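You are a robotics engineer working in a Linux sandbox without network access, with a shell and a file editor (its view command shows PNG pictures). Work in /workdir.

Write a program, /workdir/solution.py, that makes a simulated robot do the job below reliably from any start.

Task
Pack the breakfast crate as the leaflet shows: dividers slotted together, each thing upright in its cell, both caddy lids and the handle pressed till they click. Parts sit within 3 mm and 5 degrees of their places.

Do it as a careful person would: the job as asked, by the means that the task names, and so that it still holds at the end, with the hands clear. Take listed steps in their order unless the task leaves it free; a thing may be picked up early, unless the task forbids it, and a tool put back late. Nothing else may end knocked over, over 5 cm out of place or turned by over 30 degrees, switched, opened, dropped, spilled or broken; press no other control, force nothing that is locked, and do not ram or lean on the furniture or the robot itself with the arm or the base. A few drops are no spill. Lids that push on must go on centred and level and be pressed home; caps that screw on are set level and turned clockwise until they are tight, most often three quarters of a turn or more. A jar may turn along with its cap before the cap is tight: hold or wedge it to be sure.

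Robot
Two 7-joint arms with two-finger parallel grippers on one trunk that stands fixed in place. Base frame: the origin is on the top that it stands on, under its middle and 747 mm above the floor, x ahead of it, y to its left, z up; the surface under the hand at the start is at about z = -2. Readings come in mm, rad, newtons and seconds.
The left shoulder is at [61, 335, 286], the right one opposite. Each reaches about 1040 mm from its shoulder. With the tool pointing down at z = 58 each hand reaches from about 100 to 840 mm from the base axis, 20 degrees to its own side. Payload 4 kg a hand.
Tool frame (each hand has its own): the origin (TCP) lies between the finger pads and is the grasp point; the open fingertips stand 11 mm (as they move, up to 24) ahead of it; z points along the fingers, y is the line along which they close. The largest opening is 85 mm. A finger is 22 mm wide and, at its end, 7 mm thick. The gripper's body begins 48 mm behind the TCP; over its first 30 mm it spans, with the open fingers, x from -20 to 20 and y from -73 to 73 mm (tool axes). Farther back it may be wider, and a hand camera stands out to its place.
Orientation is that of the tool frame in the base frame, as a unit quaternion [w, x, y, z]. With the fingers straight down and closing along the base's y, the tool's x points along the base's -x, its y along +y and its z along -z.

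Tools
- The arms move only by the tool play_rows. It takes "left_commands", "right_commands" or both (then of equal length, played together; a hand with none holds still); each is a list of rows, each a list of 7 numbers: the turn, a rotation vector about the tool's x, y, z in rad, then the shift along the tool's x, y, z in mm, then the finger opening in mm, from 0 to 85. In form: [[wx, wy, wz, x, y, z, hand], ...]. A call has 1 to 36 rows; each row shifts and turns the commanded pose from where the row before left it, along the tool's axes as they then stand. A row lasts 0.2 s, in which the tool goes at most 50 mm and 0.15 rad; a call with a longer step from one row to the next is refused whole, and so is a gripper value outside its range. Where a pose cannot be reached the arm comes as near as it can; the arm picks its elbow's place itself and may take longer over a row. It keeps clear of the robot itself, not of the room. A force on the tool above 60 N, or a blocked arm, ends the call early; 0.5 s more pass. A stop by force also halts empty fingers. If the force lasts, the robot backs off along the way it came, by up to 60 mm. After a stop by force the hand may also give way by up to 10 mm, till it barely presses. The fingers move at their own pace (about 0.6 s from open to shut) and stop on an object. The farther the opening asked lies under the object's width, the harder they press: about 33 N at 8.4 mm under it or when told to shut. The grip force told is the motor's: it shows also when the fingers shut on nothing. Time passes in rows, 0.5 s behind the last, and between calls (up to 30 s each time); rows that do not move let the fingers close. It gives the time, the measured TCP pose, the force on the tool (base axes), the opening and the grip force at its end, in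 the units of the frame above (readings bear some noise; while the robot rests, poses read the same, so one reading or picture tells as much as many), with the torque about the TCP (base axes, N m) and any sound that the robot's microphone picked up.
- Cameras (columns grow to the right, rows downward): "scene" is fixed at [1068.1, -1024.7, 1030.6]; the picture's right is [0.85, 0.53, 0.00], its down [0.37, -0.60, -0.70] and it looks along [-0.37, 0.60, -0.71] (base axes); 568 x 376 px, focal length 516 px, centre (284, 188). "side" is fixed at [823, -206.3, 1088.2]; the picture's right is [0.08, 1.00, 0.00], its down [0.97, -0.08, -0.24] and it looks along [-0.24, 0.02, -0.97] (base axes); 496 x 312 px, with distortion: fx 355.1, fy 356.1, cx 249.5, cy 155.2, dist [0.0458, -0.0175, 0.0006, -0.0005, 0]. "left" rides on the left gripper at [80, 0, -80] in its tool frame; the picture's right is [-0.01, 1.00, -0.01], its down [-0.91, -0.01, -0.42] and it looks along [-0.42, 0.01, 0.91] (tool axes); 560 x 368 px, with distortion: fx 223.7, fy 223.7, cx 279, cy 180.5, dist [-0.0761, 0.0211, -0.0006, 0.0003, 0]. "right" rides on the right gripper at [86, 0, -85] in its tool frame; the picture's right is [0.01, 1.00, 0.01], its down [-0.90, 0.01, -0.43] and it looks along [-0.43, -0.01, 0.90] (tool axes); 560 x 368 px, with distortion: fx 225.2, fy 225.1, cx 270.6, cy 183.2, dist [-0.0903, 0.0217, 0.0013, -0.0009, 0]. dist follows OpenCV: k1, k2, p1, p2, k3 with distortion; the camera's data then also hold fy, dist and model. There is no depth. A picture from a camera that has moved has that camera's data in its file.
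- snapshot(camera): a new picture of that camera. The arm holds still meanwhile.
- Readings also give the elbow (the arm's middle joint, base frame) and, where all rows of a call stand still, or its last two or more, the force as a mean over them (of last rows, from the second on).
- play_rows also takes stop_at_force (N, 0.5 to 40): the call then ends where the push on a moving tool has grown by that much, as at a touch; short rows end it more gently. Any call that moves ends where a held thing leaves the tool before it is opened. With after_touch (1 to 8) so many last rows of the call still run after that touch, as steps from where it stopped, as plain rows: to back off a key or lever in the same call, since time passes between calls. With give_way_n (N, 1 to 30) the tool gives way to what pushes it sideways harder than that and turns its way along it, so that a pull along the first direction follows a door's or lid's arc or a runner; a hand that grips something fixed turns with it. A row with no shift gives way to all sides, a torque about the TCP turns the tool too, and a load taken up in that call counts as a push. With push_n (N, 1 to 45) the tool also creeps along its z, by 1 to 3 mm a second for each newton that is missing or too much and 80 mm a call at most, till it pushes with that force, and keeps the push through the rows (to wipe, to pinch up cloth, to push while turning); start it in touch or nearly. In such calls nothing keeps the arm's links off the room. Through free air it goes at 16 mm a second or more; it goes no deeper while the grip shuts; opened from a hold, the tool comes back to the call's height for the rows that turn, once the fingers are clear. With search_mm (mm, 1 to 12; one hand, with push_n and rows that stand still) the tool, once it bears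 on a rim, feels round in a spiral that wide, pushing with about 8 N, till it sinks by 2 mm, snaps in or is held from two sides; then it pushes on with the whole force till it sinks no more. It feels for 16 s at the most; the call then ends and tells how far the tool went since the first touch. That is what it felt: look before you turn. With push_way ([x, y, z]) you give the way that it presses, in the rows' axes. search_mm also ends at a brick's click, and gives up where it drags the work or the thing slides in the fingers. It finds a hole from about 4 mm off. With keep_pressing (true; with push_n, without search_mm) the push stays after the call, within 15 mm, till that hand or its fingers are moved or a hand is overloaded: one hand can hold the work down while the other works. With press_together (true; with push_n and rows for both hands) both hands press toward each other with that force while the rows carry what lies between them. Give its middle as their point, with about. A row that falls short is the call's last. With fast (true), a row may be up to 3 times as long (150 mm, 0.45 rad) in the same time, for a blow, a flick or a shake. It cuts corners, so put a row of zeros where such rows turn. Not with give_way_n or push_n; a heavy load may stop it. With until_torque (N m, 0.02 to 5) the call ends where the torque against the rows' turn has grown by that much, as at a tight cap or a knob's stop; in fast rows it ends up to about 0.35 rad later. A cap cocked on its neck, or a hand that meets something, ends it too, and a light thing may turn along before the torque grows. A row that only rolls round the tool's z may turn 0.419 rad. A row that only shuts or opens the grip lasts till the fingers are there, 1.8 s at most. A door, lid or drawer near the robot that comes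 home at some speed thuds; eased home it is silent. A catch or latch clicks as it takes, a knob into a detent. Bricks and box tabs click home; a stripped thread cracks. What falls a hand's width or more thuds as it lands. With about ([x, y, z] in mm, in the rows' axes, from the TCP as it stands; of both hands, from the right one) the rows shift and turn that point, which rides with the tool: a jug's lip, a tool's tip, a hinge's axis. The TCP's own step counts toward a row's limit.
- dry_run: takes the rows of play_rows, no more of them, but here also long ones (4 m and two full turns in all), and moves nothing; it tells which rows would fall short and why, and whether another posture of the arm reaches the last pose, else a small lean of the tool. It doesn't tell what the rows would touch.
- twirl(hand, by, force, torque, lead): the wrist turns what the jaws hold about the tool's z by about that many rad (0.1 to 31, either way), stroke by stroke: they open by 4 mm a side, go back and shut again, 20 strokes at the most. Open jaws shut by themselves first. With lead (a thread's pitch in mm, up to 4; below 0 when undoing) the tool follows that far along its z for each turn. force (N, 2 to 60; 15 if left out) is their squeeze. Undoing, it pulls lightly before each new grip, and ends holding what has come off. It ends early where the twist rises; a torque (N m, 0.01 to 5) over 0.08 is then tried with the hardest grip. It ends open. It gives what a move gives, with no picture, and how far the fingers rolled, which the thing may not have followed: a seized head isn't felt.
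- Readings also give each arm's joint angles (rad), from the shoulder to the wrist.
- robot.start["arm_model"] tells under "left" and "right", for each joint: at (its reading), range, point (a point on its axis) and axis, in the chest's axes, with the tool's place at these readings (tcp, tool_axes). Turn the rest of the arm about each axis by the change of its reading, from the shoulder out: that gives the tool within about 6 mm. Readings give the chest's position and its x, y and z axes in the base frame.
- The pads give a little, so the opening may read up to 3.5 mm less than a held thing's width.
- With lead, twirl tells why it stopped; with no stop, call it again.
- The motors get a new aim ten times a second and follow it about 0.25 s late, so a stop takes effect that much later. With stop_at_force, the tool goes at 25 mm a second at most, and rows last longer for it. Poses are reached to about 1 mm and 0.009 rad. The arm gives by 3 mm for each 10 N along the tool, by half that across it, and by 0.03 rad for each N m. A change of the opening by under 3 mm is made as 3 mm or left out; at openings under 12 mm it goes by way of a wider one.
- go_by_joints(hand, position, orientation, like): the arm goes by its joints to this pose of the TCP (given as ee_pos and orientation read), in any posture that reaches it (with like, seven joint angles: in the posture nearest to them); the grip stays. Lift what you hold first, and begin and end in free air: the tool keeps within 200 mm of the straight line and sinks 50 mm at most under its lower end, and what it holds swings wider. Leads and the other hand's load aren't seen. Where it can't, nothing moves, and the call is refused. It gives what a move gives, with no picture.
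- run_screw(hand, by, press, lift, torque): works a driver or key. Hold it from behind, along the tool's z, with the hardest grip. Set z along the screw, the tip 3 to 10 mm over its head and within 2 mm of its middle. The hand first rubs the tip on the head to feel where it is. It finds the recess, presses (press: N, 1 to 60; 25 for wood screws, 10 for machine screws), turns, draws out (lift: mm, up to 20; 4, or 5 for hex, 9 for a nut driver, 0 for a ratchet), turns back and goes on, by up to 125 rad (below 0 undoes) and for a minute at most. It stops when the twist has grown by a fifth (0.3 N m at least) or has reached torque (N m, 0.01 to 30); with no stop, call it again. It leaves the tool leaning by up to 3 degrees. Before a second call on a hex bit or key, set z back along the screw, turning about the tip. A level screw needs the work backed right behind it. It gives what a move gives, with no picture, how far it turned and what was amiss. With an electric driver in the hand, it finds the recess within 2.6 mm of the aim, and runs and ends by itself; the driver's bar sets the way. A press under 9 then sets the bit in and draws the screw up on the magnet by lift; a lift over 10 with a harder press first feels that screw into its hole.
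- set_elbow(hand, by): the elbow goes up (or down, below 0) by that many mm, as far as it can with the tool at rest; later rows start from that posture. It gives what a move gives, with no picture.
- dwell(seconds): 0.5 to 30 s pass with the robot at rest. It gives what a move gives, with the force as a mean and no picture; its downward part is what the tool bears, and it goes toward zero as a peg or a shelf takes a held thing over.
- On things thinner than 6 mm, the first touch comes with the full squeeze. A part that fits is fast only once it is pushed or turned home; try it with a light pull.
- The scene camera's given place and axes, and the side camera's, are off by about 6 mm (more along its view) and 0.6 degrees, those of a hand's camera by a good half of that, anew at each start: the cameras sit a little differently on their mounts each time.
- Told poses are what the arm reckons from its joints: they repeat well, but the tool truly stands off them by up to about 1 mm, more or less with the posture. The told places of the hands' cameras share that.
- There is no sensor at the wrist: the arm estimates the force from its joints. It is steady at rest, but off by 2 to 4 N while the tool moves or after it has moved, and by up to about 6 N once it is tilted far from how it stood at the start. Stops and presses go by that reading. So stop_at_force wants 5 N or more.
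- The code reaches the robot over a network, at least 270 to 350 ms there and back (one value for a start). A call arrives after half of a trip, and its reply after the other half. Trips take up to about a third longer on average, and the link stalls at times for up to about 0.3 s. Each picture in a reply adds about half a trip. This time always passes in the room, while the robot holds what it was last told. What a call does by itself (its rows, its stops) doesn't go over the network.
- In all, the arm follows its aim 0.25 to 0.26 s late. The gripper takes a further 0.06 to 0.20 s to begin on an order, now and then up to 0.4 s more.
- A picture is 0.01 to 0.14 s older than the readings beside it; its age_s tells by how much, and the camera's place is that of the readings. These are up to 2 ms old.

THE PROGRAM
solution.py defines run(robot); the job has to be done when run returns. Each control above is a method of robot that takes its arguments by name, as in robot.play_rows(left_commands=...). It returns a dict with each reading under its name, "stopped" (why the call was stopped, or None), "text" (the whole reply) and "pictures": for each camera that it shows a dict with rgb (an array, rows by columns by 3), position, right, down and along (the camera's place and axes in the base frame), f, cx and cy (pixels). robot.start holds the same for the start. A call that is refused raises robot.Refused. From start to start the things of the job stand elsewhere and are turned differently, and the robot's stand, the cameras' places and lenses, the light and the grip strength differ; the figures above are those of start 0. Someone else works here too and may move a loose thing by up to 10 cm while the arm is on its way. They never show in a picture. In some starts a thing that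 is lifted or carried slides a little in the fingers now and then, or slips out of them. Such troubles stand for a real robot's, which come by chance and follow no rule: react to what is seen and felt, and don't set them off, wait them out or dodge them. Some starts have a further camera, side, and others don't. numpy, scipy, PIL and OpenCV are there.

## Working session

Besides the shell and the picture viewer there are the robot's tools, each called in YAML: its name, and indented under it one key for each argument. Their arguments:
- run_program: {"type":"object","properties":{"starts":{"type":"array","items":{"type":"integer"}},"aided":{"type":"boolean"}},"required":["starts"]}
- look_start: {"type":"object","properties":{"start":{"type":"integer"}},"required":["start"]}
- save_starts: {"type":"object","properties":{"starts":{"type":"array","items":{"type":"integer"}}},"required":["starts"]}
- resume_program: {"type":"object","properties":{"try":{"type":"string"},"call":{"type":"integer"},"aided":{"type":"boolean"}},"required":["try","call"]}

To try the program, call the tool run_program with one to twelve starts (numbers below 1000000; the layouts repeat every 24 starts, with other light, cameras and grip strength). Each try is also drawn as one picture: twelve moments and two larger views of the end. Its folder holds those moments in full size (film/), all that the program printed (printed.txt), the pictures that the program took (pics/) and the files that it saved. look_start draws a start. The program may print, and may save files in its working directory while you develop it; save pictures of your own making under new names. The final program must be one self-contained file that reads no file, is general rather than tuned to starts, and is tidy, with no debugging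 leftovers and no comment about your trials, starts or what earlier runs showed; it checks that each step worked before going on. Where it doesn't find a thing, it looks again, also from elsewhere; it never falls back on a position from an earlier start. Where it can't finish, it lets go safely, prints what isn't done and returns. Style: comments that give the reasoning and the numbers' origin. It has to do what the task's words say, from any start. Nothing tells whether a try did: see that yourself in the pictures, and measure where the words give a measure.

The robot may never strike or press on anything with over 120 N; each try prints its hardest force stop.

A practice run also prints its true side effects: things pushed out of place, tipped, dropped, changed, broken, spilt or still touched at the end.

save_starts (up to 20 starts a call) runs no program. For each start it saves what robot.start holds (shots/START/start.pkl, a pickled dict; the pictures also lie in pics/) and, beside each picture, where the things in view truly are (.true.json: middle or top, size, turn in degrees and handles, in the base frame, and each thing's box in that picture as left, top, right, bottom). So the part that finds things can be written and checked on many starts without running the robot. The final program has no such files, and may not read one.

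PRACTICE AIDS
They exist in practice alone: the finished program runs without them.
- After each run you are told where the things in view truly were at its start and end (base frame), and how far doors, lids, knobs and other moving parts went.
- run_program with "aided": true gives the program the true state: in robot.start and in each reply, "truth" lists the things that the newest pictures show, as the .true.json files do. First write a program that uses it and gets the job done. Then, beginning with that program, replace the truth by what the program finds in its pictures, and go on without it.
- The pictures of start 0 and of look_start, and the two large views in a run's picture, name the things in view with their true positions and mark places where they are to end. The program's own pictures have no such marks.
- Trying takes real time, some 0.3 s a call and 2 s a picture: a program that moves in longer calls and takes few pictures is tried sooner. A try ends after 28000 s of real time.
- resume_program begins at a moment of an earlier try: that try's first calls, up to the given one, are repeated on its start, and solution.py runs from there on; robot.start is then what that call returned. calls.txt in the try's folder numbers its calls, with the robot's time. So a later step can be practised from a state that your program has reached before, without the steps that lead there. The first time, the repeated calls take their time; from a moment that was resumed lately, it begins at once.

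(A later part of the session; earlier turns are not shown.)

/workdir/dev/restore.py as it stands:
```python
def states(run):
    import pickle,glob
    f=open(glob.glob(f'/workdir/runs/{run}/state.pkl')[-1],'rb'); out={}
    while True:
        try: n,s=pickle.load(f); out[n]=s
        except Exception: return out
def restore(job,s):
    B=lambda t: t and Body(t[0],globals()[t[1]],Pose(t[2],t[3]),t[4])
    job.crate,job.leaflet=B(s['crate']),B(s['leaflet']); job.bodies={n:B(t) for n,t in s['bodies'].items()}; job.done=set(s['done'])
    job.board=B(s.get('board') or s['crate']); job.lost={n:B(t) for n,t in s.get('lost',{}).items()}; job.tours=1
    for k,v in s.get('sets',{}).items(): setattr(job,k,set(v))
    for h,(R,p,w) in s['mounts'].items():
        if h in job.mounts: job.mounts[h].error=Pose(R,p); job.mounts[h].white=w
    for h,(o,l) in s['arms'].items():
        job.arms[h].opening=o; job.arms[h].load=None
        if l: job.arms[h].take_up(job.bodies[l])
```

```bash
cd /workdir && wc -l src/*.py && cat mk.sh && cat dev/run4.py
```

```text
   208 src/a_geom.py
    91 src/b_hand.py
   261 src/c_view.py
   204 src/d_shapes.py
    70 src/e_find.py
   403 src/f_round.py
   396 src/g_arm.py
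   102 src/h_grasp.py
   248 src/i_job.py
   442 src/j_job.py
  2425 total
#!/bin/bash
# mk.sh runner [run call mode]
cd /workdir
{ cat src/*.py; if [ -n "$2" ]; then echo "RESUME=('$2',$3,'${4:-state}')"; else echo "RESUME=None"; fi; cat dev/restore.py dev/rec.py dev/$1.py; } > solution.py
cd /tmp && python -c "import sys; sys.path.insert(0,'/workdir'); sys.dont_write_bytecode=True; import solution"
def _thread(self,seat,spec,pace):
    def tool(along, height, dip):
        tilt = rot(dip / self.load.shape.half * EY)
        return seat * Pose(tilt, (along, 0, (RIM - FLOOR + height) * self.load.scale)) * self.hold.inverse()
    self.go([tool(-2.2,7,4.5)],3)
    path=[]; a=self.pose
    for along,height,dip,ax,ay in spec:
        b=tool(along,height,dip)
        for p in glide(self.hand,a,b,pace):
            k=len(path)*np.pi/2
            path.append(p.shifted(ax*np.cos(k)*seat.x+ay*np.sin(k)*seat.y))
        a=b
    self.play(path+[a],stop_at_force=12)
    return seat*Pose(p=(spec[-1][0],0,0))
SPECS={'D':([(-2.2,0,4.5,0,0),(2.2,0,4.5,0,0),(2.2,-3,0,0,0),(1.7,-8,0,2,2),(0,-29,0,2,2)],0.7),
'E':([(-2.2,3,4.5,0,0),(-2.2,0,4.5,0,1),(2.2,0,4.5,0,2),(2.6,-3,0,0,1),(1.7,-8,0,2,2),(0,-29,0,2,2)],0.5)}
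def run(robot):
    robot=Rec(robot); res={m:[] for m in SPECS}; last=None
    try:
        job=_begin(robot); arm=job.holder(); body=arm.load; job.task=body.name
        rng=np.random.default_rng(4); hold0=Pose(np.round(arm.hold.R),(0,0,arm.hold.p[2]))
        for k in range(COUNT):
          for mode in SPECS:
            e=np.clip(rng.normal(size=4),-2,2)*(0.6,0.6,0.25*DEG,0.4*DEG)
            old=body.pose.R
            seat=job.aim(arm)
            if last: res[last[0]][-1].append(round((rotvec(body.pose.R@old.T)@last[1])/DEG,1))
            if k%2:
                seat=seat*Pose(rot(np.pi*UP)); body.pose=body.pose*Pose(rot(np.pi*UP)); arm.take_up(body)
            seat=seat*Pose(rot((0,e[3],e[2])),(e[0],e[1],0))
            pose=seat*arm.hold.inverse()
            arm.settle(pose.shifted(40*UP))
            seat=_thread(arm,seat,*SPECS[mode]); pose=seat*arm.hold.inverse()
            z1=arm.pose.p[2]-pose.p[2]; last=mode,seat.y
            if k%2:
                seat=seat*Pose(rot(np.pi*UP)); body.pose=body.pose*Pose(rot(np.pi*UP)); arm.take_up(body)
            res[mode].append([round(z1)])
            print('TRY',mode,e.round(3),res[mode][-1])
            if z1<7 and abs(arm.hold.x[2])>0.06:
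                arm.touch_down(pose); arm.load=None; arm.grip(16); last=None
                arm.go([seat*hold0.inverse()],3); arm.grip(0); body.pose=seat; arm.take_up(body)
            arm.wiggle([arm.pose.shifted((53-z1)*UP)],3)
    except Exception: print(_tb.format_exc()); _print('error',_tb.format_exc()[-40:])
    for m in res: _print(m,str(res[m]).replace(' ',''))
COUNT=24
```

```bash
cd /workdir && cat src/j_job.py
```

```text
class Job(Lookout):
    """Handles the parts."""

    def __init__(self, robot):
        super().__init__(robot)
        self.done = set()
        self.failed = []        # tool poses of grasps that didn't work

    # Picking up

    def seats(self, name, step):
        """A part's place, in the turns that it may have there."""
        return [self.place_of(name) * Pose(rot(a * DEG * UP)) for a in range(0, 360, step if name in ROUND else 180)]

    def rated(self, arm, body, grasps):
        """(merit, grasp), counting in how awkward it will be to put the part in its place when it is held so."""
        costs, seats = {}, self.seats(body.name, 30)
        for grasp in grasps:
            hold = grasp.pose.inverse()
            key = (*hold.p.round(), *hold.z.round(2))
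            if key not in costs:
                costs[key] = min(effort(arm.hand, seat * grasp.pose) for seat in seats) if by_top(hold) else 0
            yield grasp.merit - min(costs[key], 12), grasp

    def grasp_choices(self, bodies, *without):
        """(merit, (arm, body, grasp)) for any of the bodies, the best first."""
        obstacles = {body: self.obstacles(body, *without).near(body.middle, 450) for body in bodies}
        options = []
        for body, arm in itertools.product(bodies, self.arms.values()):
            for merit, grasp in self.rated(arm, body, grasps_of(body)):
                pose = body.pose * grasp.pose
                crossing = max(0, -arm.side * self.board.pose.local(pose.p)[1]) / 150       # each arm has its own side
                cost = effort(arm.hand, pose) + crossing + 2 * sum(alike(pose, other) for other in self.failed)
                if cost < np.inf:
                    options.append((merit - cost, (arm, body, grasp)))

        def deduction(option):
            _, body, grasp = option
            return cramp(room_for(body.pose * grasp.pose, grasp.opening, grasp.width, obstacles[body]))

        return best_first(options, deduction)

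    def best_merit(self, bodies, *without):
        return next(self.grasp_choices(bodies, *without), [-99])[0]

    def blockers(self, bodies, merit):
        """One or two loose parts that are worth moving aside for a better grasp; each move counts as 4 in merit."""
        near = [b for b in self.loose() if b not in bodies and min(norm(b.middle - a.middle) for a in bodies) < 160]
        for count in range(1, min(int(-merit / 5), len(near), 2) + 1):
            merits = {some: min(self.best_merit(bodies, *some), self.best_merit(some))
                      for some in itertools.combinations(near, count)}
            print("  merit", round(merit, 1), {"+".join(b.name for b in some): round(g, 1) for some, g in merits.items() if g > merit})  #DBG
            if max(merits.values()) > merit + 4 * count:
                return list(max(merits, key=merits.get))
        return []

    def fetch(self, name, insist):
        """Picks a part up; of dividers, the one that is easiest to get at. Returns the arm that has it."""
        bodies = [self.bodies[name]] if name in ROUND else [b for b in self.loose() if b.shape is SHAPES[name]]
        strays = [body for body in self.loose() if over_crate(self.crate, body.middle)]     # these can't wait
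        bodies = [body for body in bodies if body in strays] or bodies
        merit = self.best_merit(bodies)
        if merit < -5 and name in ROUND and not (insist or strays):
            raise Trouble("it is hard to get at, and waits")
        in_the_way = [body for body in strays if body not in bodies] or self.blockers(bodies, merit)
        while in_the_way:
            arm = self.pick(in_the_way)
            in_the_way.remove(arm.load)
            self.set_down(arm)
        arm = self.pick(bodies)
        twin = self.bodies[name]
        twin.name, arm.load.name = arm.load.name, name
        self.bodies.update({twin.name: twin, name: arm.load})
        return arm

    def pick(self, bodies):
        tried = {arm: [] for arm in self.arms.values()}
        for merit, (arm, body, grasp) in self.grasp_choices(bodies):
            pose = body.pose * grasp.pose
            if len(tried[arm]) == 4 or any(alike(pose, other) for other in tried[arm]):
                continue
            # It looks from above the tallest part if it can, in case one has been put here meanwhile.
            hovers = [backed(pose, back) for back in (np.clip(self.board.pose.p[2] + 142 - pose.p[2], 60, 120), 60)]
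            hovers = [hover for hover in hovers if clearance([hover], 85, self.obstacles(body)) > 2]
            if not hovers:
                continue
            hover = min(hovers, key=lambda hover: max(strain(arm.hand, hover), 0.8))
            print("  pick", body.name, arm.hand, round(merit, 1), "room", round(room_for(pose, grasp.opening, grasp.width, self.obstacles(body)), 1), round(grasp.opening), grasp.pose.p.round(), pose.p.round(), pose.z.round(2))  #DBG
            arm.grip(85)
            if arm.reach(hover, [pose, pose.shifted(50 * UP)]):
                self.confirm(body, arm.look())
                self.close_on(arm, body, grasp)
                arm.take_up(body)
                arm.rise(50, 12)
                return arm
            tried[arm].append(pose)
        raise Trouble("no hand gets at it")

    def confirm(self, body, view):
        """Makes sure that a part and its neighbours are still there, and takes its place as this arm sees it."""
        seen = fit(body.at(body.pose), [view], self.around(body), (4, 2, 1), "xy" if body.name in ROUND else "xyY")
        print("    look", (seen.pose.p - body.pose.p).round(1), np.round(support(seen, [view], self.around(body)), 2), round(rating(seen, [view], self.around(body)), 2))  #DBG
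        moved = {*self.doubted([view], body.middle, 180), *[body] * int(norm(seen.middle - body.middle) > 4)}
        if moved := [other for other in moved if other.name not in self.vouched]:
            for other in moved:
                self.lose(other)
            raise Trouble(f"the {moved[0].name} isn't where it was")
        if norm(seen.middle - body.middle) <= 4:
            body.pose = seen.pose

    def close_on(self, arm, body, grasp):
        pose = backed(body.pose * grasp.pose, -grasp.rub)
        arm.grip(grasp.opening)
        arm.settle(backed(pose, 36))
        if arm.feel_to(pose) and pose.gap(arm.pose)[0] > 2:
            trouble = "the fingers met something on their way in"
        else:
            arm.settle(pose)
            arm.grip(0)
            print("    grip", arm.width, round(grasp.width, 1), pose.local(arm.pose.p).round(1), arm.force)  #DBG
            if max(grasp.width - 4, 2) < arm.width < grasp.width + 3:
                return
            trouble = f"the fingers closed to {arm.width:.0f} mm instead of {grasp.width:.0f}"
        self.failed.append(pose)
        arm.let_go(grasp.opening)
        if body in self.loose():
            self.lose(body)
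        raise Trouble(trouble)

    def hand_over(self, giver):
        """A part that was picked up by its side goes to the other hand, which takes it by its top."""
        taker, body, give = giver.other, giver.load, giver.hold.inverse()
        opening = giver.width + 16
        fingers = hand_solids(opening).placed(give)
        ranked = best_first(((merit + abs(g.pose.y @ give.y), g) for merit, g in self.rated(taker, body, top_grasps(body))),
                            lambda g: cramp(room_for(g.pose, g.opening, g.width, fingers) - 4))
        grasps = [grasp for _, grasp in itertools.islice(ranked, 2)]
        options = []
        for x, y, z in itertools.product((-40, 50), (-270, -135, 0, 135, 270), (200, 270)):
            spot = self.board.point(x, y, z)
            # Beside the crate if it can be, so that what slips doesn't fall into it.
            cost = 2 * (abs(y) < 200) + z / 50 + norm(spot - giver.pose.p) / 300
            for R in meeting_axes(give, grasps[0].pose):
                held = Pose(R, spot - R @ give.p)
                if (R @ (give.z - grasps[0].pose.z))[1] * giver.side < -0.5:
                    leans = sum(angle_between(R @ tool.z, -UP) ** 2 for tool in (give, grasps[0].pose))
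                    options += [(-cost - 2 * leans, (held * give, held * grasp.pose, grasp)) for grasp in grasps]
        obstacles = self.obstacles(body)

        def deduction(option):
            total = effort(giver.hand, option[0]) + effort(taker.hand, option[1])
            rooms = (clearance([pose, backed(pose, 70)], 85, obstacles, arm.cargo) for pose, arm in zip(option, (giver, taker)))
            return total if total < np.inf and min(rooms) > 25 else np.inf

        tried = []
        for merit, (offer, take, grasp) in best_first(options, deduction):
            if any(alike(offer, a) and alike(take, b) for a, b in tried):
                continue
            print("  meet", round(merit, 1), self.board.pose.local(offer.p).round(), offer.z.round(2), take.z.round(2), "room", round(room_for(grasp.pose, grasp.opening, grasp.width, fingers), 1))  #DBG
            taker.grip(85)
            if giver.reach(offer, [backed(offer, 70)]) and taker.travel(backed(take, 70), [take]):
                break
            tried.append((offer, take))
            if len(tried) == 5:
                raise Trouble("the hands can't meet")
        else:
            raise Trouble("the hands can't meet")
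        views = [giver.look(), taker.look()]
        self.measure_load(giver, views)
        self.close_on(taker, body, grasp)
        giver.load = None
        body.pose = taker.pose * grasp.pose.inverse()
        taker.take_up(body)
        giver.let_go(opening, 70)
        return taker

    def set_down(self, arm):
        """Puts what an arm holds on a free spot: upright if it is held by its top, else lying."""
        body, board = arm.load, self.board
        things, obstacles = self.around(body), self.obstacles(body)
        lean = turn_onto(body.pose.z, UP) if by_top(arm.hold) else turn_onto(arm.pose.z, -UP)
        level_body = rot((heading(board.pose.x) - heading(lean @ arm.pose.x)) * UP) @ lean @ body.pose.R
        options = []
        for x, y, turn in itertools.product((-60, 30, 120), (*range(-360, 361, 40), -432, 432), (0, 90, 180, 270)):
            laid = Pose(rot(turn * DEG * UP) @ level_body)
            points = laid(body.shape.cloud * body.scale)
            laid = laid.shifted(board.point(x, y, 0) - (*points.mean(0)[:2], points[:, 2].min()))
            below, on_board = ground(board, points + laid.p), board.pose.local(points + laid.p) / board.scale
            # Wholly on the board or wholly beside it, and not in front of it, where the table may end.
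            if np.ptp(below) == 0 and on_board[:, 0].max() < BOARD_X[1] and RACK.distance(on_board).min() > 8:
                pose = laid.shifted((below[0] - board.pose.p[2]) * UP) * arm.hold.inverse()
                room = things.distance(points + laid.p).min()
                if room > 12:
                    options.append((min(room, 80) / 10 - norm(pose.p - arm.pose.p) / 150 - effort(arm.hand, pose), pose))
        opening = max(arm.width + 14, 16)
        for _, pose in itertools.islice(best_first(options, lambda p: cramp(clearance([p], opening, obstacles))), 6):
            print("  set down", body.name, board.pose.local(pose.p).round())  #DBG
            if arm.reach(pose.shifted(40 * UP), [pose]):
                arm.touch_down(pose)
                print("    down", (arm.pose.p - pose.p).round(1), arm.force)  #DBG
                if body.shape is HANDLE and by_top(arm.hold):
                    self.steady(arm)
                arm.let_go(max(opening, arm.opening))
                return
        raise Trouble("there is no free spot for it")

    def steady(self, arm):
        """The handle topples at a lean of 4 degrees, so the fingers stay round its bar till it is seen to stand free.

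        In righting itself the bar moves by 10 mm at the most. If it has gone on to a finger, that pushes it back.
        """
        handle, others, arm.load = arm.load, self.around(arm.load), None
        for opening in (arm.width + 6, 45):
            arm.grip(opening)
        for _ in range(3):
            handle.pose = arm.pose * arm.hold
            aside = arm.pose.local(shift_search(handle, [arm.look()], (0, 16, 0), 0.5, others, arm.pose.R).top)[1]
            print("    aside", round(aside, 1))  #DBG
            if abs(aside) < 12:
                return
            arm.go([arm.pose.shifted(-np.sign(aside) * way * arm.pose.y) for way in (abs(aside) + 11, 11)], 2)

    # Putting in

    def attend(self, name, choices, opening, height):
        """Brings an arm over a part's place, at the best of some (arm, pose), and the other to watch from aside."""
        obstacles = self.obstacles(*self.group(name))

        def deduction(choice):
            arm, pose = choice
            # The other hand watches from the front corner on its side, and sees most along the pads' normal.
            corner = self.crate.pose.R @ level(-arm.side * 50 * DEG)
            return (effort(arm.hand, pose) + cramp(room_for(pose, opening, opening, obstacles))
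                    + 2 * abs(pose.x @ corner) + 0.3 * pose.gap(arm.pose)[1] + pose.gap(arm.pose)[0] / 30)

        tried = []
        for _, (arm, pose) in best_first(((0, choice) for choice in choices), deduction):
            if not any(alike(pose, other) for other in tried) and len(tried) < 4:
                hover = pose.shifted(height * UP)
                if arm.crowded([hover, pose]):
                    self.watch(arm.other, name, pose)
                if arm.reach(hover, [pose]):
                    self.watch(arm.other, name, pose)
                    return arm, pose
                tried.append(pose)
        raise Trouble("its place is out of reach")

    def watch(self, arm, name, worker):
        """Takes an arm's camera to where it sees a place in the crate, past the other hand that will work there."""
        target = self.crate.point(*PLACES[name][:2], 75)
        path = [planned_solids(arm.other.hand, worker.shifted(rise * UP)) for rise in (60, 0, 120)]
        screens = Solids.join([self.around(*self.group(name)), path[0]])
        points = target + np.array([22 * level(a) + z * UP for a in range(6) for z in (-5, 15)])
        options = []
        for bearing, rise, distance in itertools.product(np.arange(0, 360, 15) * DEG, (33, 45), (270, 340)):
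            eye = target + distance * (np.cos(rise * DEG) * level(bearing) + np.sin(rise * DEG) * UP)
            if level(bearing) @ self.crate.pose.y * arm.side > 0.3:
                merit = (3 * abs(level(bearing) @ worker.y) - 10 * screens.hides(points, eye).mean() - distance / 70
                         - rise / 15)
                for turn in range(-90, 91, 30):
                    pose = arm.viewpoint(eye, target, bearing + turn * DEG)
                    options.append((merit - abs(turn) / 90 - 0.5 * pose.gap(arm.pose)[1], pose))
        arm.take_post(options, Solids.join(path))

    def aim(self, arm):
        """Measures the crate and the part in the fingers. Returns the pose at which the part is to end."""
        body, views = arm.load, self.look_at_crate(arm)
        self.measure_load(arm, views)
        seat = self.place_of(body.name)
        if body.shape is LID and self.measure_packed(body.name.removesuffix(" lid"), views) < np.inf:
            seat.p[:2] = self.bodies[body.name.removesuffix(" lid")].pose.p[:2]
        if body.name in ROUND:
            seat.R = turn_onto(body.pose.z, UP) @ body.pose.R
        elif seat.x @ body.pose.x < 0:
            seat.R = seat.R @ rot(np.pi * UP)
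        return seat

    def put(self, arm):
        body, name = arm.load, arm.load.name
        opening = max(arm.width + 10, 16)
        entry = {LID: 12, HANDLE: 28, LONG: 33}.get(body.shape, 45)     # over its seat, where it begins to go in
        _, pose = self.attend(name, [(arm, seat * arm.hold.inverse()) for seat in self.seats(name, 10)], opening, entry + 20)
        for _ in range(3):
            seat, planned = self.aim(arm), pose
            pose = seat * arm.hold.inverse()
            if planned.gap(pose)[1] > 4 * DEG and clearance([pose], opening, self.obstacles(body)) < 0:
                raise Trouble("it has turned in the fingers")
            arm.settle(pose.shifted((entry + 7) * UP))
            if body.shape in (LONG, SHORT):
                arm.thread(seat)
                print("    threaded", seat.local(body.pose.p).round(1), arm.force)  #DBG
            arm.touch_down(pose)
            print("    down", seat.local(body.pose.p).round(1), arm.force)  #DBG
            for _ in range(2):
                if arm.pose.p[2] - pose.p[2] > 3.5 and name not in self.clicked:
                    arm.stir(pose)
                    arm.touch_down(pose)
                    print("    down", seat.local(body.pose.p).round(1), arm.force)  #DBG
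            if -5 < arm.pose.p[2] - pose.p[2] < 4.5 or name in self.clicked:
                self.packed.add(name)
                arm.let_go(opening)
                return
            arm.wiggle([pose.shifted((entry + 20) * UP)], 2)
        raise Trouble("it doesn't go in")

    def stand_over(self, name):
        """Brings the better placed arm, open, over a part in the crate. Returns it, and its grasp of the part."""
        body = self.bodies[name]
        grasps = top_grasps(body, [0])
        grasps = [grasp for grasp in grasps if grasp.merit == grasps[0].merit]
        choices = {(arm, self.place_of(name) * grasp.pose): grasp for arm in self.arms.values() for grasp in grasps}
        arm, pose = self.attend(name, choices, grasps[0].opening, 65)
        arm.grip(85)
        return arm, choices[arm, pose]

    def press(self, name):
        """Presses a lid or the handle with the shut fingertips, harder each time, until it clicks."""
        arm, grasp = self.stand_over(name)
        body = self.bodies[name]
        arm.grip(0)
        pose = Pose((self.place_of(name) * grasp.pose).R, body.top + tip_reach(0) * UP)
        arm.settle(pose.shifted(10 * UP))
        arm.touch_down(pose)
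        print("    on top", round(arm.pose.p[2] - tip_reach(0) - body.height - self.place_of(name).p[2], 1), arm.force)  #DBG
        for force in (15, 28, 40):
            top = arm.pose
            arm.play([top.shifted(-depth * UP) for depth in (*range(4, 37, 4), 28, 20)], stop_at_force=force, after_touch=2)
            print("    press", force, (arm.pose.p - top.p).round(1), arm.force)  #DBG
            arm.go([top.shifted(3 * UP)], 10)
            arm.touch_down(top)
            print("    on top", round(arm.pose.p[2] - tip_reach(0) - body.height - self.place_of(name).p[2], 1), arm.force)  #DBG
            if name in self.clicked:
                break
        arm.rise(50)
        if name not in self.clicked:
            self.packed.discard(name)       # so that it is taken off and set on afresh
            raise Trouble("it didn't click")

    def check(self, name):
        """Measures where a part sits, and moves a round thing that is off the middle of its cell.

        The cameras err by 0.6 mm as a rule and by 1.5 at the most, so it has to be seen well within the 3 mm that are
        allowed. A divider that isn't home is taken out again; a handle that has clicked is held by its sockets.
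        """
        body = self.bodies[name]
        amiss = 3 if body.shape in (LONG, SHORT) else np.inf
        for limit in (1.2, 1.5, 1.8, 2.2):
            arm, grasp = self.stand_over(name)
            if (off := self.measure_packed(name, self.look_at_crate(arm))) >= amiss:
                if (off := self.measure_packed(name, self.look_round_crate())) >= amiss:
                    self.lose(body)
                    raise Trouble("it isn't seen in its place")
                arm, grasp = self.stand_over(name)
            if off < limit or name not in ROUND:
                return
            self.close_on(arm, body, grasp)
            pose = self.place_of(name) * grasp.pose
            arm.settle(pose.shifted(1.2 * UP))
            arm.touch_down(pose)
            body.pose = arm.pose * grasp.pose.inverse()
            arm.let_go(grasp.opening)
        raise Trouble("it doesn't stay in the middle of its place")

    # The order of work

    def holder(self):
        return next((arm for arm in self.arms.values() if arm.load), None)

    def advance(self, name, insist):
        """Takes a part from where it is now to its place."""
        self.task, arm = name, self.holder()
        if arm and arm.load.name != name:
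            self.set_down(arm)
        if not self.holder():
            self.search(name)
        if name not in self.packed:
            self.clicked.discard(name)
            arm = self.holder() or self.fetch(name, insist)
            self.put(arm if by_top(arm.hold) else self.hand_over(arm))
        if SHAPES[name] in (HANDLE, LID) and name not in self.clicked:
            self.press(name)
        self.check(name)

    def work(self, names):
        """Does the parts of one step, each in up to six tries."""
        waiting, tries = [name for name in names if needed_for(name) <= self.done], dict.fromkeys(names, 0)
        waiting = [name for name in waiting if name not in self.done]  #DBG
        while waiting:
            name = waiting.pop(0)
            print(name, self.readings["clock"])  #DBG
            try:
                self.advance(name, insist=tries[name] > 0 or not waiting)
                self.done.add(name)
            except (Trouble, self.robot.Refused) as trouble:
                print(f"{name}: {trouble}")
                tries[name] += 1
                tries[name] += 2 * ("in sight" in str(trouble))  #DBG
                # What is in the hand or has just been lost goes on, but for one fresh start; else the others come first.
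                goes_on = (self.holder() or name in self.lost) and tries[name] != 3
                if tries[name] < 6:
                    waiting.insert(0 if goes_on else len(waiting), name)

    def review(self):
        """Measures again all that stands loose in its cell. Returns the names of what is no longer in place."""
        views = self.look_round_crate()
        names = [name for name in ROUND if name in self.done and name + " lid" not in self.packed]
        names = [name for name in names if self.measure_packed(name, views) > 1.8]
        self.done -= set(names)
        return names

    def pack(self):
        for step in STEPS[:-1]:
            self.work(step)
        self.work(self.review())
        self.work(STEPS[-1])
        self.work(self.review())

    def clear_hands(self):
        if arm := self.holder():
            try:
                self.set_down(arm)
            except Trouble:     # then it is lowered on the spot till it rests on something
                arm.feel_to(arm.pose.shifted(-arm.pose.p[2] * UP))
                arm.let_go(arm.width + 14)
        for arm in self.arms.values():
            arm.park()


def run(robot):
    job = Job(robot)
    for stage in (job.survey, job.pack, job.clear_hands):
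        try:
            stage()
        except Exception as trouble:        # whatever it is, the hands still have to let go safely
            print(f"Stopped: {trouble!r}")
            import traceback; print(traceback.format_exc())  #DBG
        if not job.leaflet:     # the table wasn't made out, so nothing was touched
            break
    undone = [name for name in PLACES if name not in job.done]
    print("Not done: " + ", ".join(undone) if undone else "The crate is packed.")
```

```bash
cd /workdir && cat src/g_arm.py
```

```text
# ----------------------------------------------------------------------------------------------
# Moving an arm
# ----------------------------------------------------------------------------------------------

FLIP = np.diag([1.0, -1, -1])


def tool_axes(way, yaw):
    """A tool that points down with its x (the camera's side) at this heading, then leans onto `way`."""
    return turn_onto(-UP, way) @ rot(yaw * UP) @ FLIP


def posture(hand, pose):
    """The arm with its elbow up: elbow, wrist, bend of the wrist and roll of the last joint."""
    wrist = pose((0, 0, -WRIST_TO_TCP))
    span = wrist - SHOULDER[hand]
    side = unit(cross(UP, span))
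    cosine = (UPPER_ARM ** 2 + span @ span - FOREARM ** 2) / (2 * UPPER_ARM * norm(span))
    elbow = SHOULDER[hand] + UPPER_ARM * rot(-side * np.arccos(np.clip(cosine, -1, 1))) @ unit(span)
    forearm = unit(wrist - elbow)
    hinge = unit(cross(forearm, pose.z))
    if hinge @ side < -0.5:
        hinge = -hinge
    return elbow, wrist, angle_between(forearm, pose.z), np.arctan2(hinge @ pose.x, -hinge @ pose.y)


def strain(hand, pose):
    """How near a pose takes the arm to an end of its range: 0 is at ease, 1 is at the end."""
    _, wrist, bend, roll = posture(hand, pose)
    span = wrist - SHOULDER[hand]
    return max(0, (norm(span) - 650) / 80, (330 - norm(span)) / 75, (160 - norm(span[:2])) / 100,
               (bend - 1.7) / 0.33, (abs(roll) - 2.2) / 0.8, (0.45 - bend) / 0.5)


def wound_yaw(hand, pose):
    """The tool's yaw, counted so that going from one value to another never passes the wrist's stop."""
    yaw = heading(turn_onto(pose.z, -UP) @ pose.x)
    _, wrist, _, roll = posture(hand, pose)
    near = heading(wrist - SHOULDER[hand]) + roll
    return near + wrap(yaw - near)


def glide(hand, start, end, pace, swing=0.14):
    """Poses from start (left out) to end on a straight line, at most `pace` mm and `swing` rad apart."""
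    distance, angle = start.gap(end)
    if angle < 0.6:
        count = int(max(distance / pace, angle / swing)) + 1
        return [start.toward(end, (k + 1) / count) for k in range(count)]
    first, last = wound_yaw(hand, start), wound_yaw(hand, end)
    leans = [rotvec(turn_onto(-UP, pose.z)) for pose in (start, end)]
    count = int(max(distance / pace, angle / swing)) + 1
    while True:
        poses = [Pose(rot(leans[0] + t * (leans[1] - leans[0])) @ rot((first + t * (last - first)) * UP) @ FLIP,
                      start.p + t * (end.p - start.p)) for t in np.linspace(0, 1, count + 1)]
        widest = max(a.gap(b)[1] for a, b in zip(poses, poses[1:]))
        if widest <= swing:
            return poses[1:]
        count = int(count * widest / swing) + 1


def raised(hand, pose, height):
    """A pose lifted to a height, and drawn in toward the shoulder as far as that would overstretch the arm."""
    span, rise = pose((0, 0, -WRIST_TO_TCP)) - SHOULDER[hand], max(height - pose.p[2], 0)
    excess = norm(span[:2]) - np.sqrt(max(norm(span), 710) ** 2 - (span[2] + rise) ** 2)
    return pose.shifted(rise * UP - max(excess, 0) * level(heading(span)))


def planned_solids(hand, pose):
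    return arm_solids(hand, pose, posture(hand, pose)[0], 85)


def arm_room(hand, pose, solids):
    """The room between some solids and the forearm, whose radius is 55 mm."""
    return solids.distance(np.linspace(*posture(hand, pose)[:2], 6)).min() - 55


def best_first(options, deduction):
    """Yields (merit, option) from the best down. The costly deduction is worked out only where it matters."""
    queue = [(-merit, k, False, option) for k, (merit, option) in enumerate(options)]
    heapq.heapify(queue)
    while queue:
        cost, k, final, option = heapq.heappop(queue)
        if final:
            yield -cost, option
        elif (extra := deduction(option)) < np.inf:
            heapq.heappush(queue, (cost + extra, k, True, option))


def alike(a, b):
    """Two tool poses of which one won't do where the other didn't."""
    distance, angle = a.gap(b)
    return distance < 25 and angle < 25 * DEG


class Trouble(Exception):
    """A step did not work as planned."""


class Arm:
    def __init__(self, cell, hand):
        self.cell, self.hand, self.side = cell, hand, np.sign(SHOULDER[hand][1])
        self.opening = 85.0
        self.camera = self.pose.inverse() * cell.first_views[hand].told
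        self.load = self.hold = None        # the body in the fingers, and its pose in the tool frame
        self.least_width = 0.0              # fingers that come closer than this have lost their load

    @property
    def pose(self):
        return tool_pose(self.cell.readings, self.hand)

    @property
    def width(self):
        return self.cell.readings[self.hand + "_gripper_width"]

    @property
    def force(self):  #DBG
        return vec(*self.cell.readings[self.hand + "_ft_force"])  #DBG

    @property  #DBG
    def other(self):
        return self.cell.arms[HANDS[self.hand == HANDS[0]]]

    @property
    def solids(self):
        return robot_solids(self.cell.readings, [self.hand])

    @property
    def cargo(self):
        return self.hold(self.load.shape.cloud * self.load.scale) if self.load else np.zeros((0, 3))

    def take_up(self, body):
        # A part may slide onto a neck that is 5 mm narrower; the thinnest part is 4 mm thick.
        self.load, self.hold, self.least_width = body, self.pose.inverse() * body.pose, max(self.width - 7, 2)

    def route(self, corners, pace, swing=0.14):
        """Poses a row apart. The arm lags its aim, so it rests for a row at each corner so as not to cut it."""
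        poses = []
        for a, b in chain([self.pose, *corners]):
            poses += [a] + glide(self.hand, a, b, pace, swing)
        return poses[1:]

    def rows(self, poses):
        return {self.hand + "_commands": [[*map(float, (*rotvec(a.R.T @ b.R), *a.local(b.p), self.opening))]
                                          for a, b in chain([self.pose] + poses)]}

    def can(self, corners):
        try:
            text = self.cell.robot.dry_run(**self.rows(self.route(corners, 400, 0.7)))["text"]
        except self.cell.robot.Refused:
            return False
        if "every row is in reach" not in text: print("   dry", self.hand, text[:300])  #DBG
        return "every row is in reach" in text

    def play(self, poses, **options):
        """Plays poses, a row each and 36 to a call. Returns why it was stopped, if it was."""
        for first in range(0, len(poses), 36):
            if stopped := self.cell.call("play_rows", **self.rows(poses[first:first + 36]), **options)["stopped"]:
                return stopped

    def go(self, corners, pace, **options):
        return self.play(self.route(corners, pace), **options)

    def wiggle(self, corners, pace, **options):
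        """Goes in level circles of four rows. Their 2 mm exceed the parts' play and the arm's give together, so the
        loose crate is shaken into line; else a divider rubs at one end, cocks and jams like a drawer."""
        poses = self.route(corners, pace)
        return self.play([pose.shifted(2 * level(k * np.pi / 2)) for k, pose in enumerate(poses)] + poses[-1:], **options)

    def settle(self, pose):
        """A short way in free air, unless the tool is there to within the arm's own scatter."""
        distance, angle = pose.gap(self.pose)
        if (distance > 1.2 or angle > 0.6 * DEG) and (stopped := self.go([pose], 20)):
            raise Trouble(stopped)

    def feel_to(self, pose):
        """Goes slowly and stops at a touch: 9 N, twice the force's error. Returns whether there was one."""
        return bool(self.go([pose], 3, stop_at_force=9))

    def touch_down(self, pose):
        """Lowers to the pose and a little further, till the tool bears on something and stays behind its aim."""
        for depth in (4, 8, 12, 16):
            goal = pose.shifted(-depth * UP)
            if self.feel_to(goal) or self.pose.p[2] - goal.p[2] > 1.5:
                return

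    def thread(self, seat):
        """Takes a divider past the crate's rim and down its grooves, to 3 mm over its seat.

        It has only 0.6 mm of play at each end, less than the cameras tell. So one end dips in well inside its wall
        and works its way up to it; then the other end is sure to be clear of the rim.
        """
        def tool(along, height, dip):
            tilt = rot(dip / self.load.shape.half * EY)
            return seat * Pose(tilt, (along, 0, (RIM - FLOOR + height) * self.load.scale)) * self.hold.inverse()

        self.go([tool(-2.2, 7, 4.5)], 3)
        corners = (-2.2, 0, 4.5), (2, 0, 4.5), (2, -10, 0), (0, -29, 0)
        self.wiggle([tool(*corner) for corner in corners], 0.6, stop_at_force=12)

    def stir(self, pose):
        """Rubs in a small circle round a pose's plumb line, 2 mm (4 N) into the touch, to find a slot."""
        middle = pose.shifted((self.pose.p[2] - pose.p[2] - 2) * UP)
        self.play([middle.shifted(1.2 * level(a)) for a in np.arange(0, 7, 0.6)] + [middle])

    def rise(self, height, pace=15):
        self.go([self.pose.shifted(height * UP)], pace)

    def grip(self, opening):
        if opening != self.opening:
            self.opening = float(np.clip(opening, 0, 85))
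            self.play([self.pose])

    def let_go(self, opening, back=60):
        self.load = None
        self.grip(opening)
        self.go([backed(self.pose, back)], 15)

    def ways_to(self, goal):
        """Clear ways to a pose, the lowest first: straight, over the top, or in a bow round the shoulder."""
        start, cargo = self.pose, self.cargo
        known = Solids.join([self.cell.obstacles(self.load), self.other.solids])
        # Things may have been moved unseen, so a longer way stays above the tallest of them everywhere.
        aloft = Solids.join([known, self.cell.layer(BOTTLE.height - 6)]) if norm((goal.p - start.p)[:2]) > 30 else known

        def clear(corners, obstacles, margin):
            poses = [pose for a, b in chain(corners) for pose in glide(self.hand, a, b, 20, 0.15)]
            return all(strain(self.hand, pose) < 1.1 and clearance([pose], self.opening, obstacles, cargo) > margin
                       for pose in poses)

        tight = [min(clearance([pose], self.opening, known, cargo) - 1, 4) for pose in (start, goal)]
        if clear([start, goal], aloft, 18) or alike(start, goal) and clear([start, goal], known, min(tight)):
            yield [goal]
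        low = min(start.p[2], goal.p[2])
        for bow, height in itertools.product((0, 120, 240), low + vec(0, 25, 50, 80, 120, 170, 230, 300)):
            over = [raised(self.hand, pose, height) for pose in (start, goal)]
            if bow:
                poses = glide(self.hand, *over, 20)
                middle = poses[len(poses) // 2]
                over.insert(1, middle.shifted(bow * level(heading(middle.p - SHOULDER[self.hand]))))
            if clear(over, aloft, 18) and clear([start, over[0]], known, tight[0]) \
                    and clear([over[-1], goal], known, tight[1]):
                yield [b for a, b in chain([start, *over, goal]) if max(a.gap(b)) > 1e-3]

    def travel(self, goal, then=()):
        """Goes through free air to a pose from which the poses `then` are in reach too. Returns whether it could."""
        while self.pose.gap(goal)[0] > 8 or self.pose.gap(goal)[1] > 3 * DEG:
            for corners in itertools.islice(self.ways_to(goal), 0, 7, 3):
                if self.can([*corners, *then]):
                    if stopped := self.go(corners, 40):
                        raise Trouble(stopped)
                    return True
            if not self.unwind():
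                print("   no way", self.hand, goal.p.round(), goal.z.round(2))  #DBG
                return False
        return True

    def unroll(self):
        """The last joint starts near one of its stops, where `posture` can't tell which; this rolls it half way back."""
        turn = -0.5 * self.side * self.cell.readings[self.hand + "_joint angles"][6]
        self.play([self.pose * Pose(rot(share * turn * UP)) for share in np.arange(1, 12) / 11])

    def unwind(self):
        """The elbow drifts round as the arm works; this brings it back on top. Returns whether it did."""
        def wound():
            return abs(self.cell.readings[self.hand + "_joint angles"][2]) > 0.5

        pose = raised(self.hand, self.pose, 340)
        if not wound() or strain(self.hand, pose) > 0.9 or clearance([pose], 85, self.other.solids) < 30:
            return False
        _, wrist, bend, roll = posture(self.hand, pose)
        like = [-self.side * heading(wrist - SHOULDER[self.hand]), 0.4, 0, 1.4, 0, bend, -self.side * roll]
        self.go([pose], 40)
        try:
            self.cell.call("go_by_joints", hand=self.hand, position=pose.p.tolist(), like=[*map(float, like)],
                           orientation=np.roll(Rotation.from_matrix(pose.R).as_quat(), 1).tolist())
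        except self.cell.robot.Refused:
            return False
        return not wound()

    def park(self):
        """Out to the arm's own side, high above everything. Returns whether it went."""
        out = vec(300, 170 * self.side, 80)
        pose = Pose(tool_axes(-UP, heading(out)), SHOULDER[self.hand] + out)
        went = not alike(pose, self.pose) and self.travel(pose)
        if went:
            self.unwind()
        return went

    def crowded(self, poses):
        other = self.other.solids
        return min(clearance(poses, 85, other, self.cargo), arm_room(self.hand, poses[0], other)) < 25

    def reach(self, goal, then):
        """Like travel, but the other arm makes way where it has to."""
        if self.crowded([goal, *then]):
            self.other.park()
        return self.travel(goal, then) or self.other.park() and self.travel(goal, then)

    def viewpoint(self, eye, target, yaw):
        """The tool's pose that puts its camera at `eye`, aimed at `target`, the tool's x about at `yaw`."""
        along = unit(target - eye)
        right = unit(cross(along, level(yaw)))
        return Pose(np.array([right, cross(along, right), along]).T, eye) * self.camera.inverse()

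    def take_post(self, options, keep_off=None):
        """Takes the open hand to the best of some (merit, pose) that it reaches with ease. Returns whether it could."""
        arms = Solids.join([self.other.solids, keep_off or self.other.solids])
        obstacles = Solids.join([self.cell.obstacles(), arms])

        def deduction(pose):
            effort = strain(self.hand, pose)
            if effort > 0.85 or arm_room(self.hand, pose, arms) < 30 or clearance([pose], 85, obstacles) < 30:
                return np.inf
            return 20 * max(0, effort - 0.45)

        tried = []
        for _, pose in best_first(options, deduction):
            if not any(alike(pose, other) for other in tried):
                if self.travel(pose):
                    self.grip(0 if self.load else 85)
                    return True
                tried.append(pose)
            if len(tried) == 4:
                break
        return False

    def face(self, eye, target, yaw):
        """Takes the camera to that viewpoint or near it."""
        steps = range(-200, 201, 40)
        return self.take_post((-np.hypot(dx, dy) / 50 - abs(turn) / 30,
                               self.viewpoint(eye + (dx, dy, 0), target, yaw + turn * DEG))
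                              for dx, dy, turn in itertools.product(steps, steps, range(-60, 61, 30)))

    def look(self):
        return self.cell.snapshot(self.hand)


class Cell:
    """The robot, and what it knows of the table."""

    def __init__(self, robot):
        self.robot, self.readings = robot, robot.start
        self.mounts = {name: Mount() for name in robot.start["pictures"]}
        self.first_views = {name: View(picture, self.mounts[name], robot_solids(self.readings))
                            for name, picture in robot.start["pictures"].items()}
        self.arms = {hand: Arm(self, hand) for hand in HANDS}
        self.crate = self.leaflet = None
        self.board = None       # the crate as it stood at first, which gives the board's frame
        self.bodies = {}        # the parts whose places are known, by name
        self.lost = {}          # where the parts were last that have yet to be looked for
        self.packed = set()     # the names of the parts in the crate
        self.task = None        # the name of the part that is being worked on
        self.clicked = set()    # the names of those at which a click was heard

    def call(self, name, **arguments):
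        self.readings = getattr(self.robot, name)(**arguments)
        if any(sound in str(self.readings.get("heard")) for sound in ("snap", "click")):
            self.clicked.add(self.task)
        for arm in self.arms.values():
            if arm.load:
                arm.load.pose = arm.pose * arm.hold
                if arm.width < arm.least_width:
                    self.lose(arm.load)
                    raise Trouble("it slipped out of the fingers")
        return self.readings

    def snapshot(self, camera):
        picture = self.robot.snapshot(camera=camera)["pictures"][camera]
        return View(picture, self.mounts[camera], robot_solids(self.readings))

    def lose(self, body):
        self.lost[body.name] = self.bodies.pop(body.name)
        self.packed.discard(body.name)
        for arm in self.arms.values():
            if arm.load is body:
                arm.load = None

    def known(self, *but):
        return [body for body in (self.crate, self.leaflet, *self.bodies.values()) if body and body not in but]

    def around(self, *but):
        """What may hide a thing from a camera."""
        return Solids.join(body.solids for body in self.known(*but))

    def layer(self, height):
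        """All the space up to a height over the board."""
        return Solids.box((-2000, 2000), (-2000, 2000), (-500, height)).placed(self.board.pose, self.board.scale)

    def obstacles(self, *but):
        """What a hand may run into. Before the first look round, that is all up to the handle's height."""
        posts = [Solids.rod((0, 0, 0), (0, 0, 900), 30), Solids.rod((0, 0, 0), (0, 0, 20), 55)]
        posts += [Solids.rod(shoulder * (1, 1, 0), shoulder + 120 * UP, 60) for shoulder in SHOULDER.values()]
        board = Solids.join([Solids.box(BOARD_X, BOARD_Y, (-50, 0)), RACK]).placed(self.board.pose, self.board.scale)
        # The slightest touch topples the handle, so it gets a wider berth.
        things = [body.solids.grown(8 * (body.shape is HANDLE and body.tilt < 0.2)) for body in self.known(*but)]
        return Solids.join([*things, *posts, board, self.layer(-BOARD_THICKNESS if self.leaflet else 135)])
```

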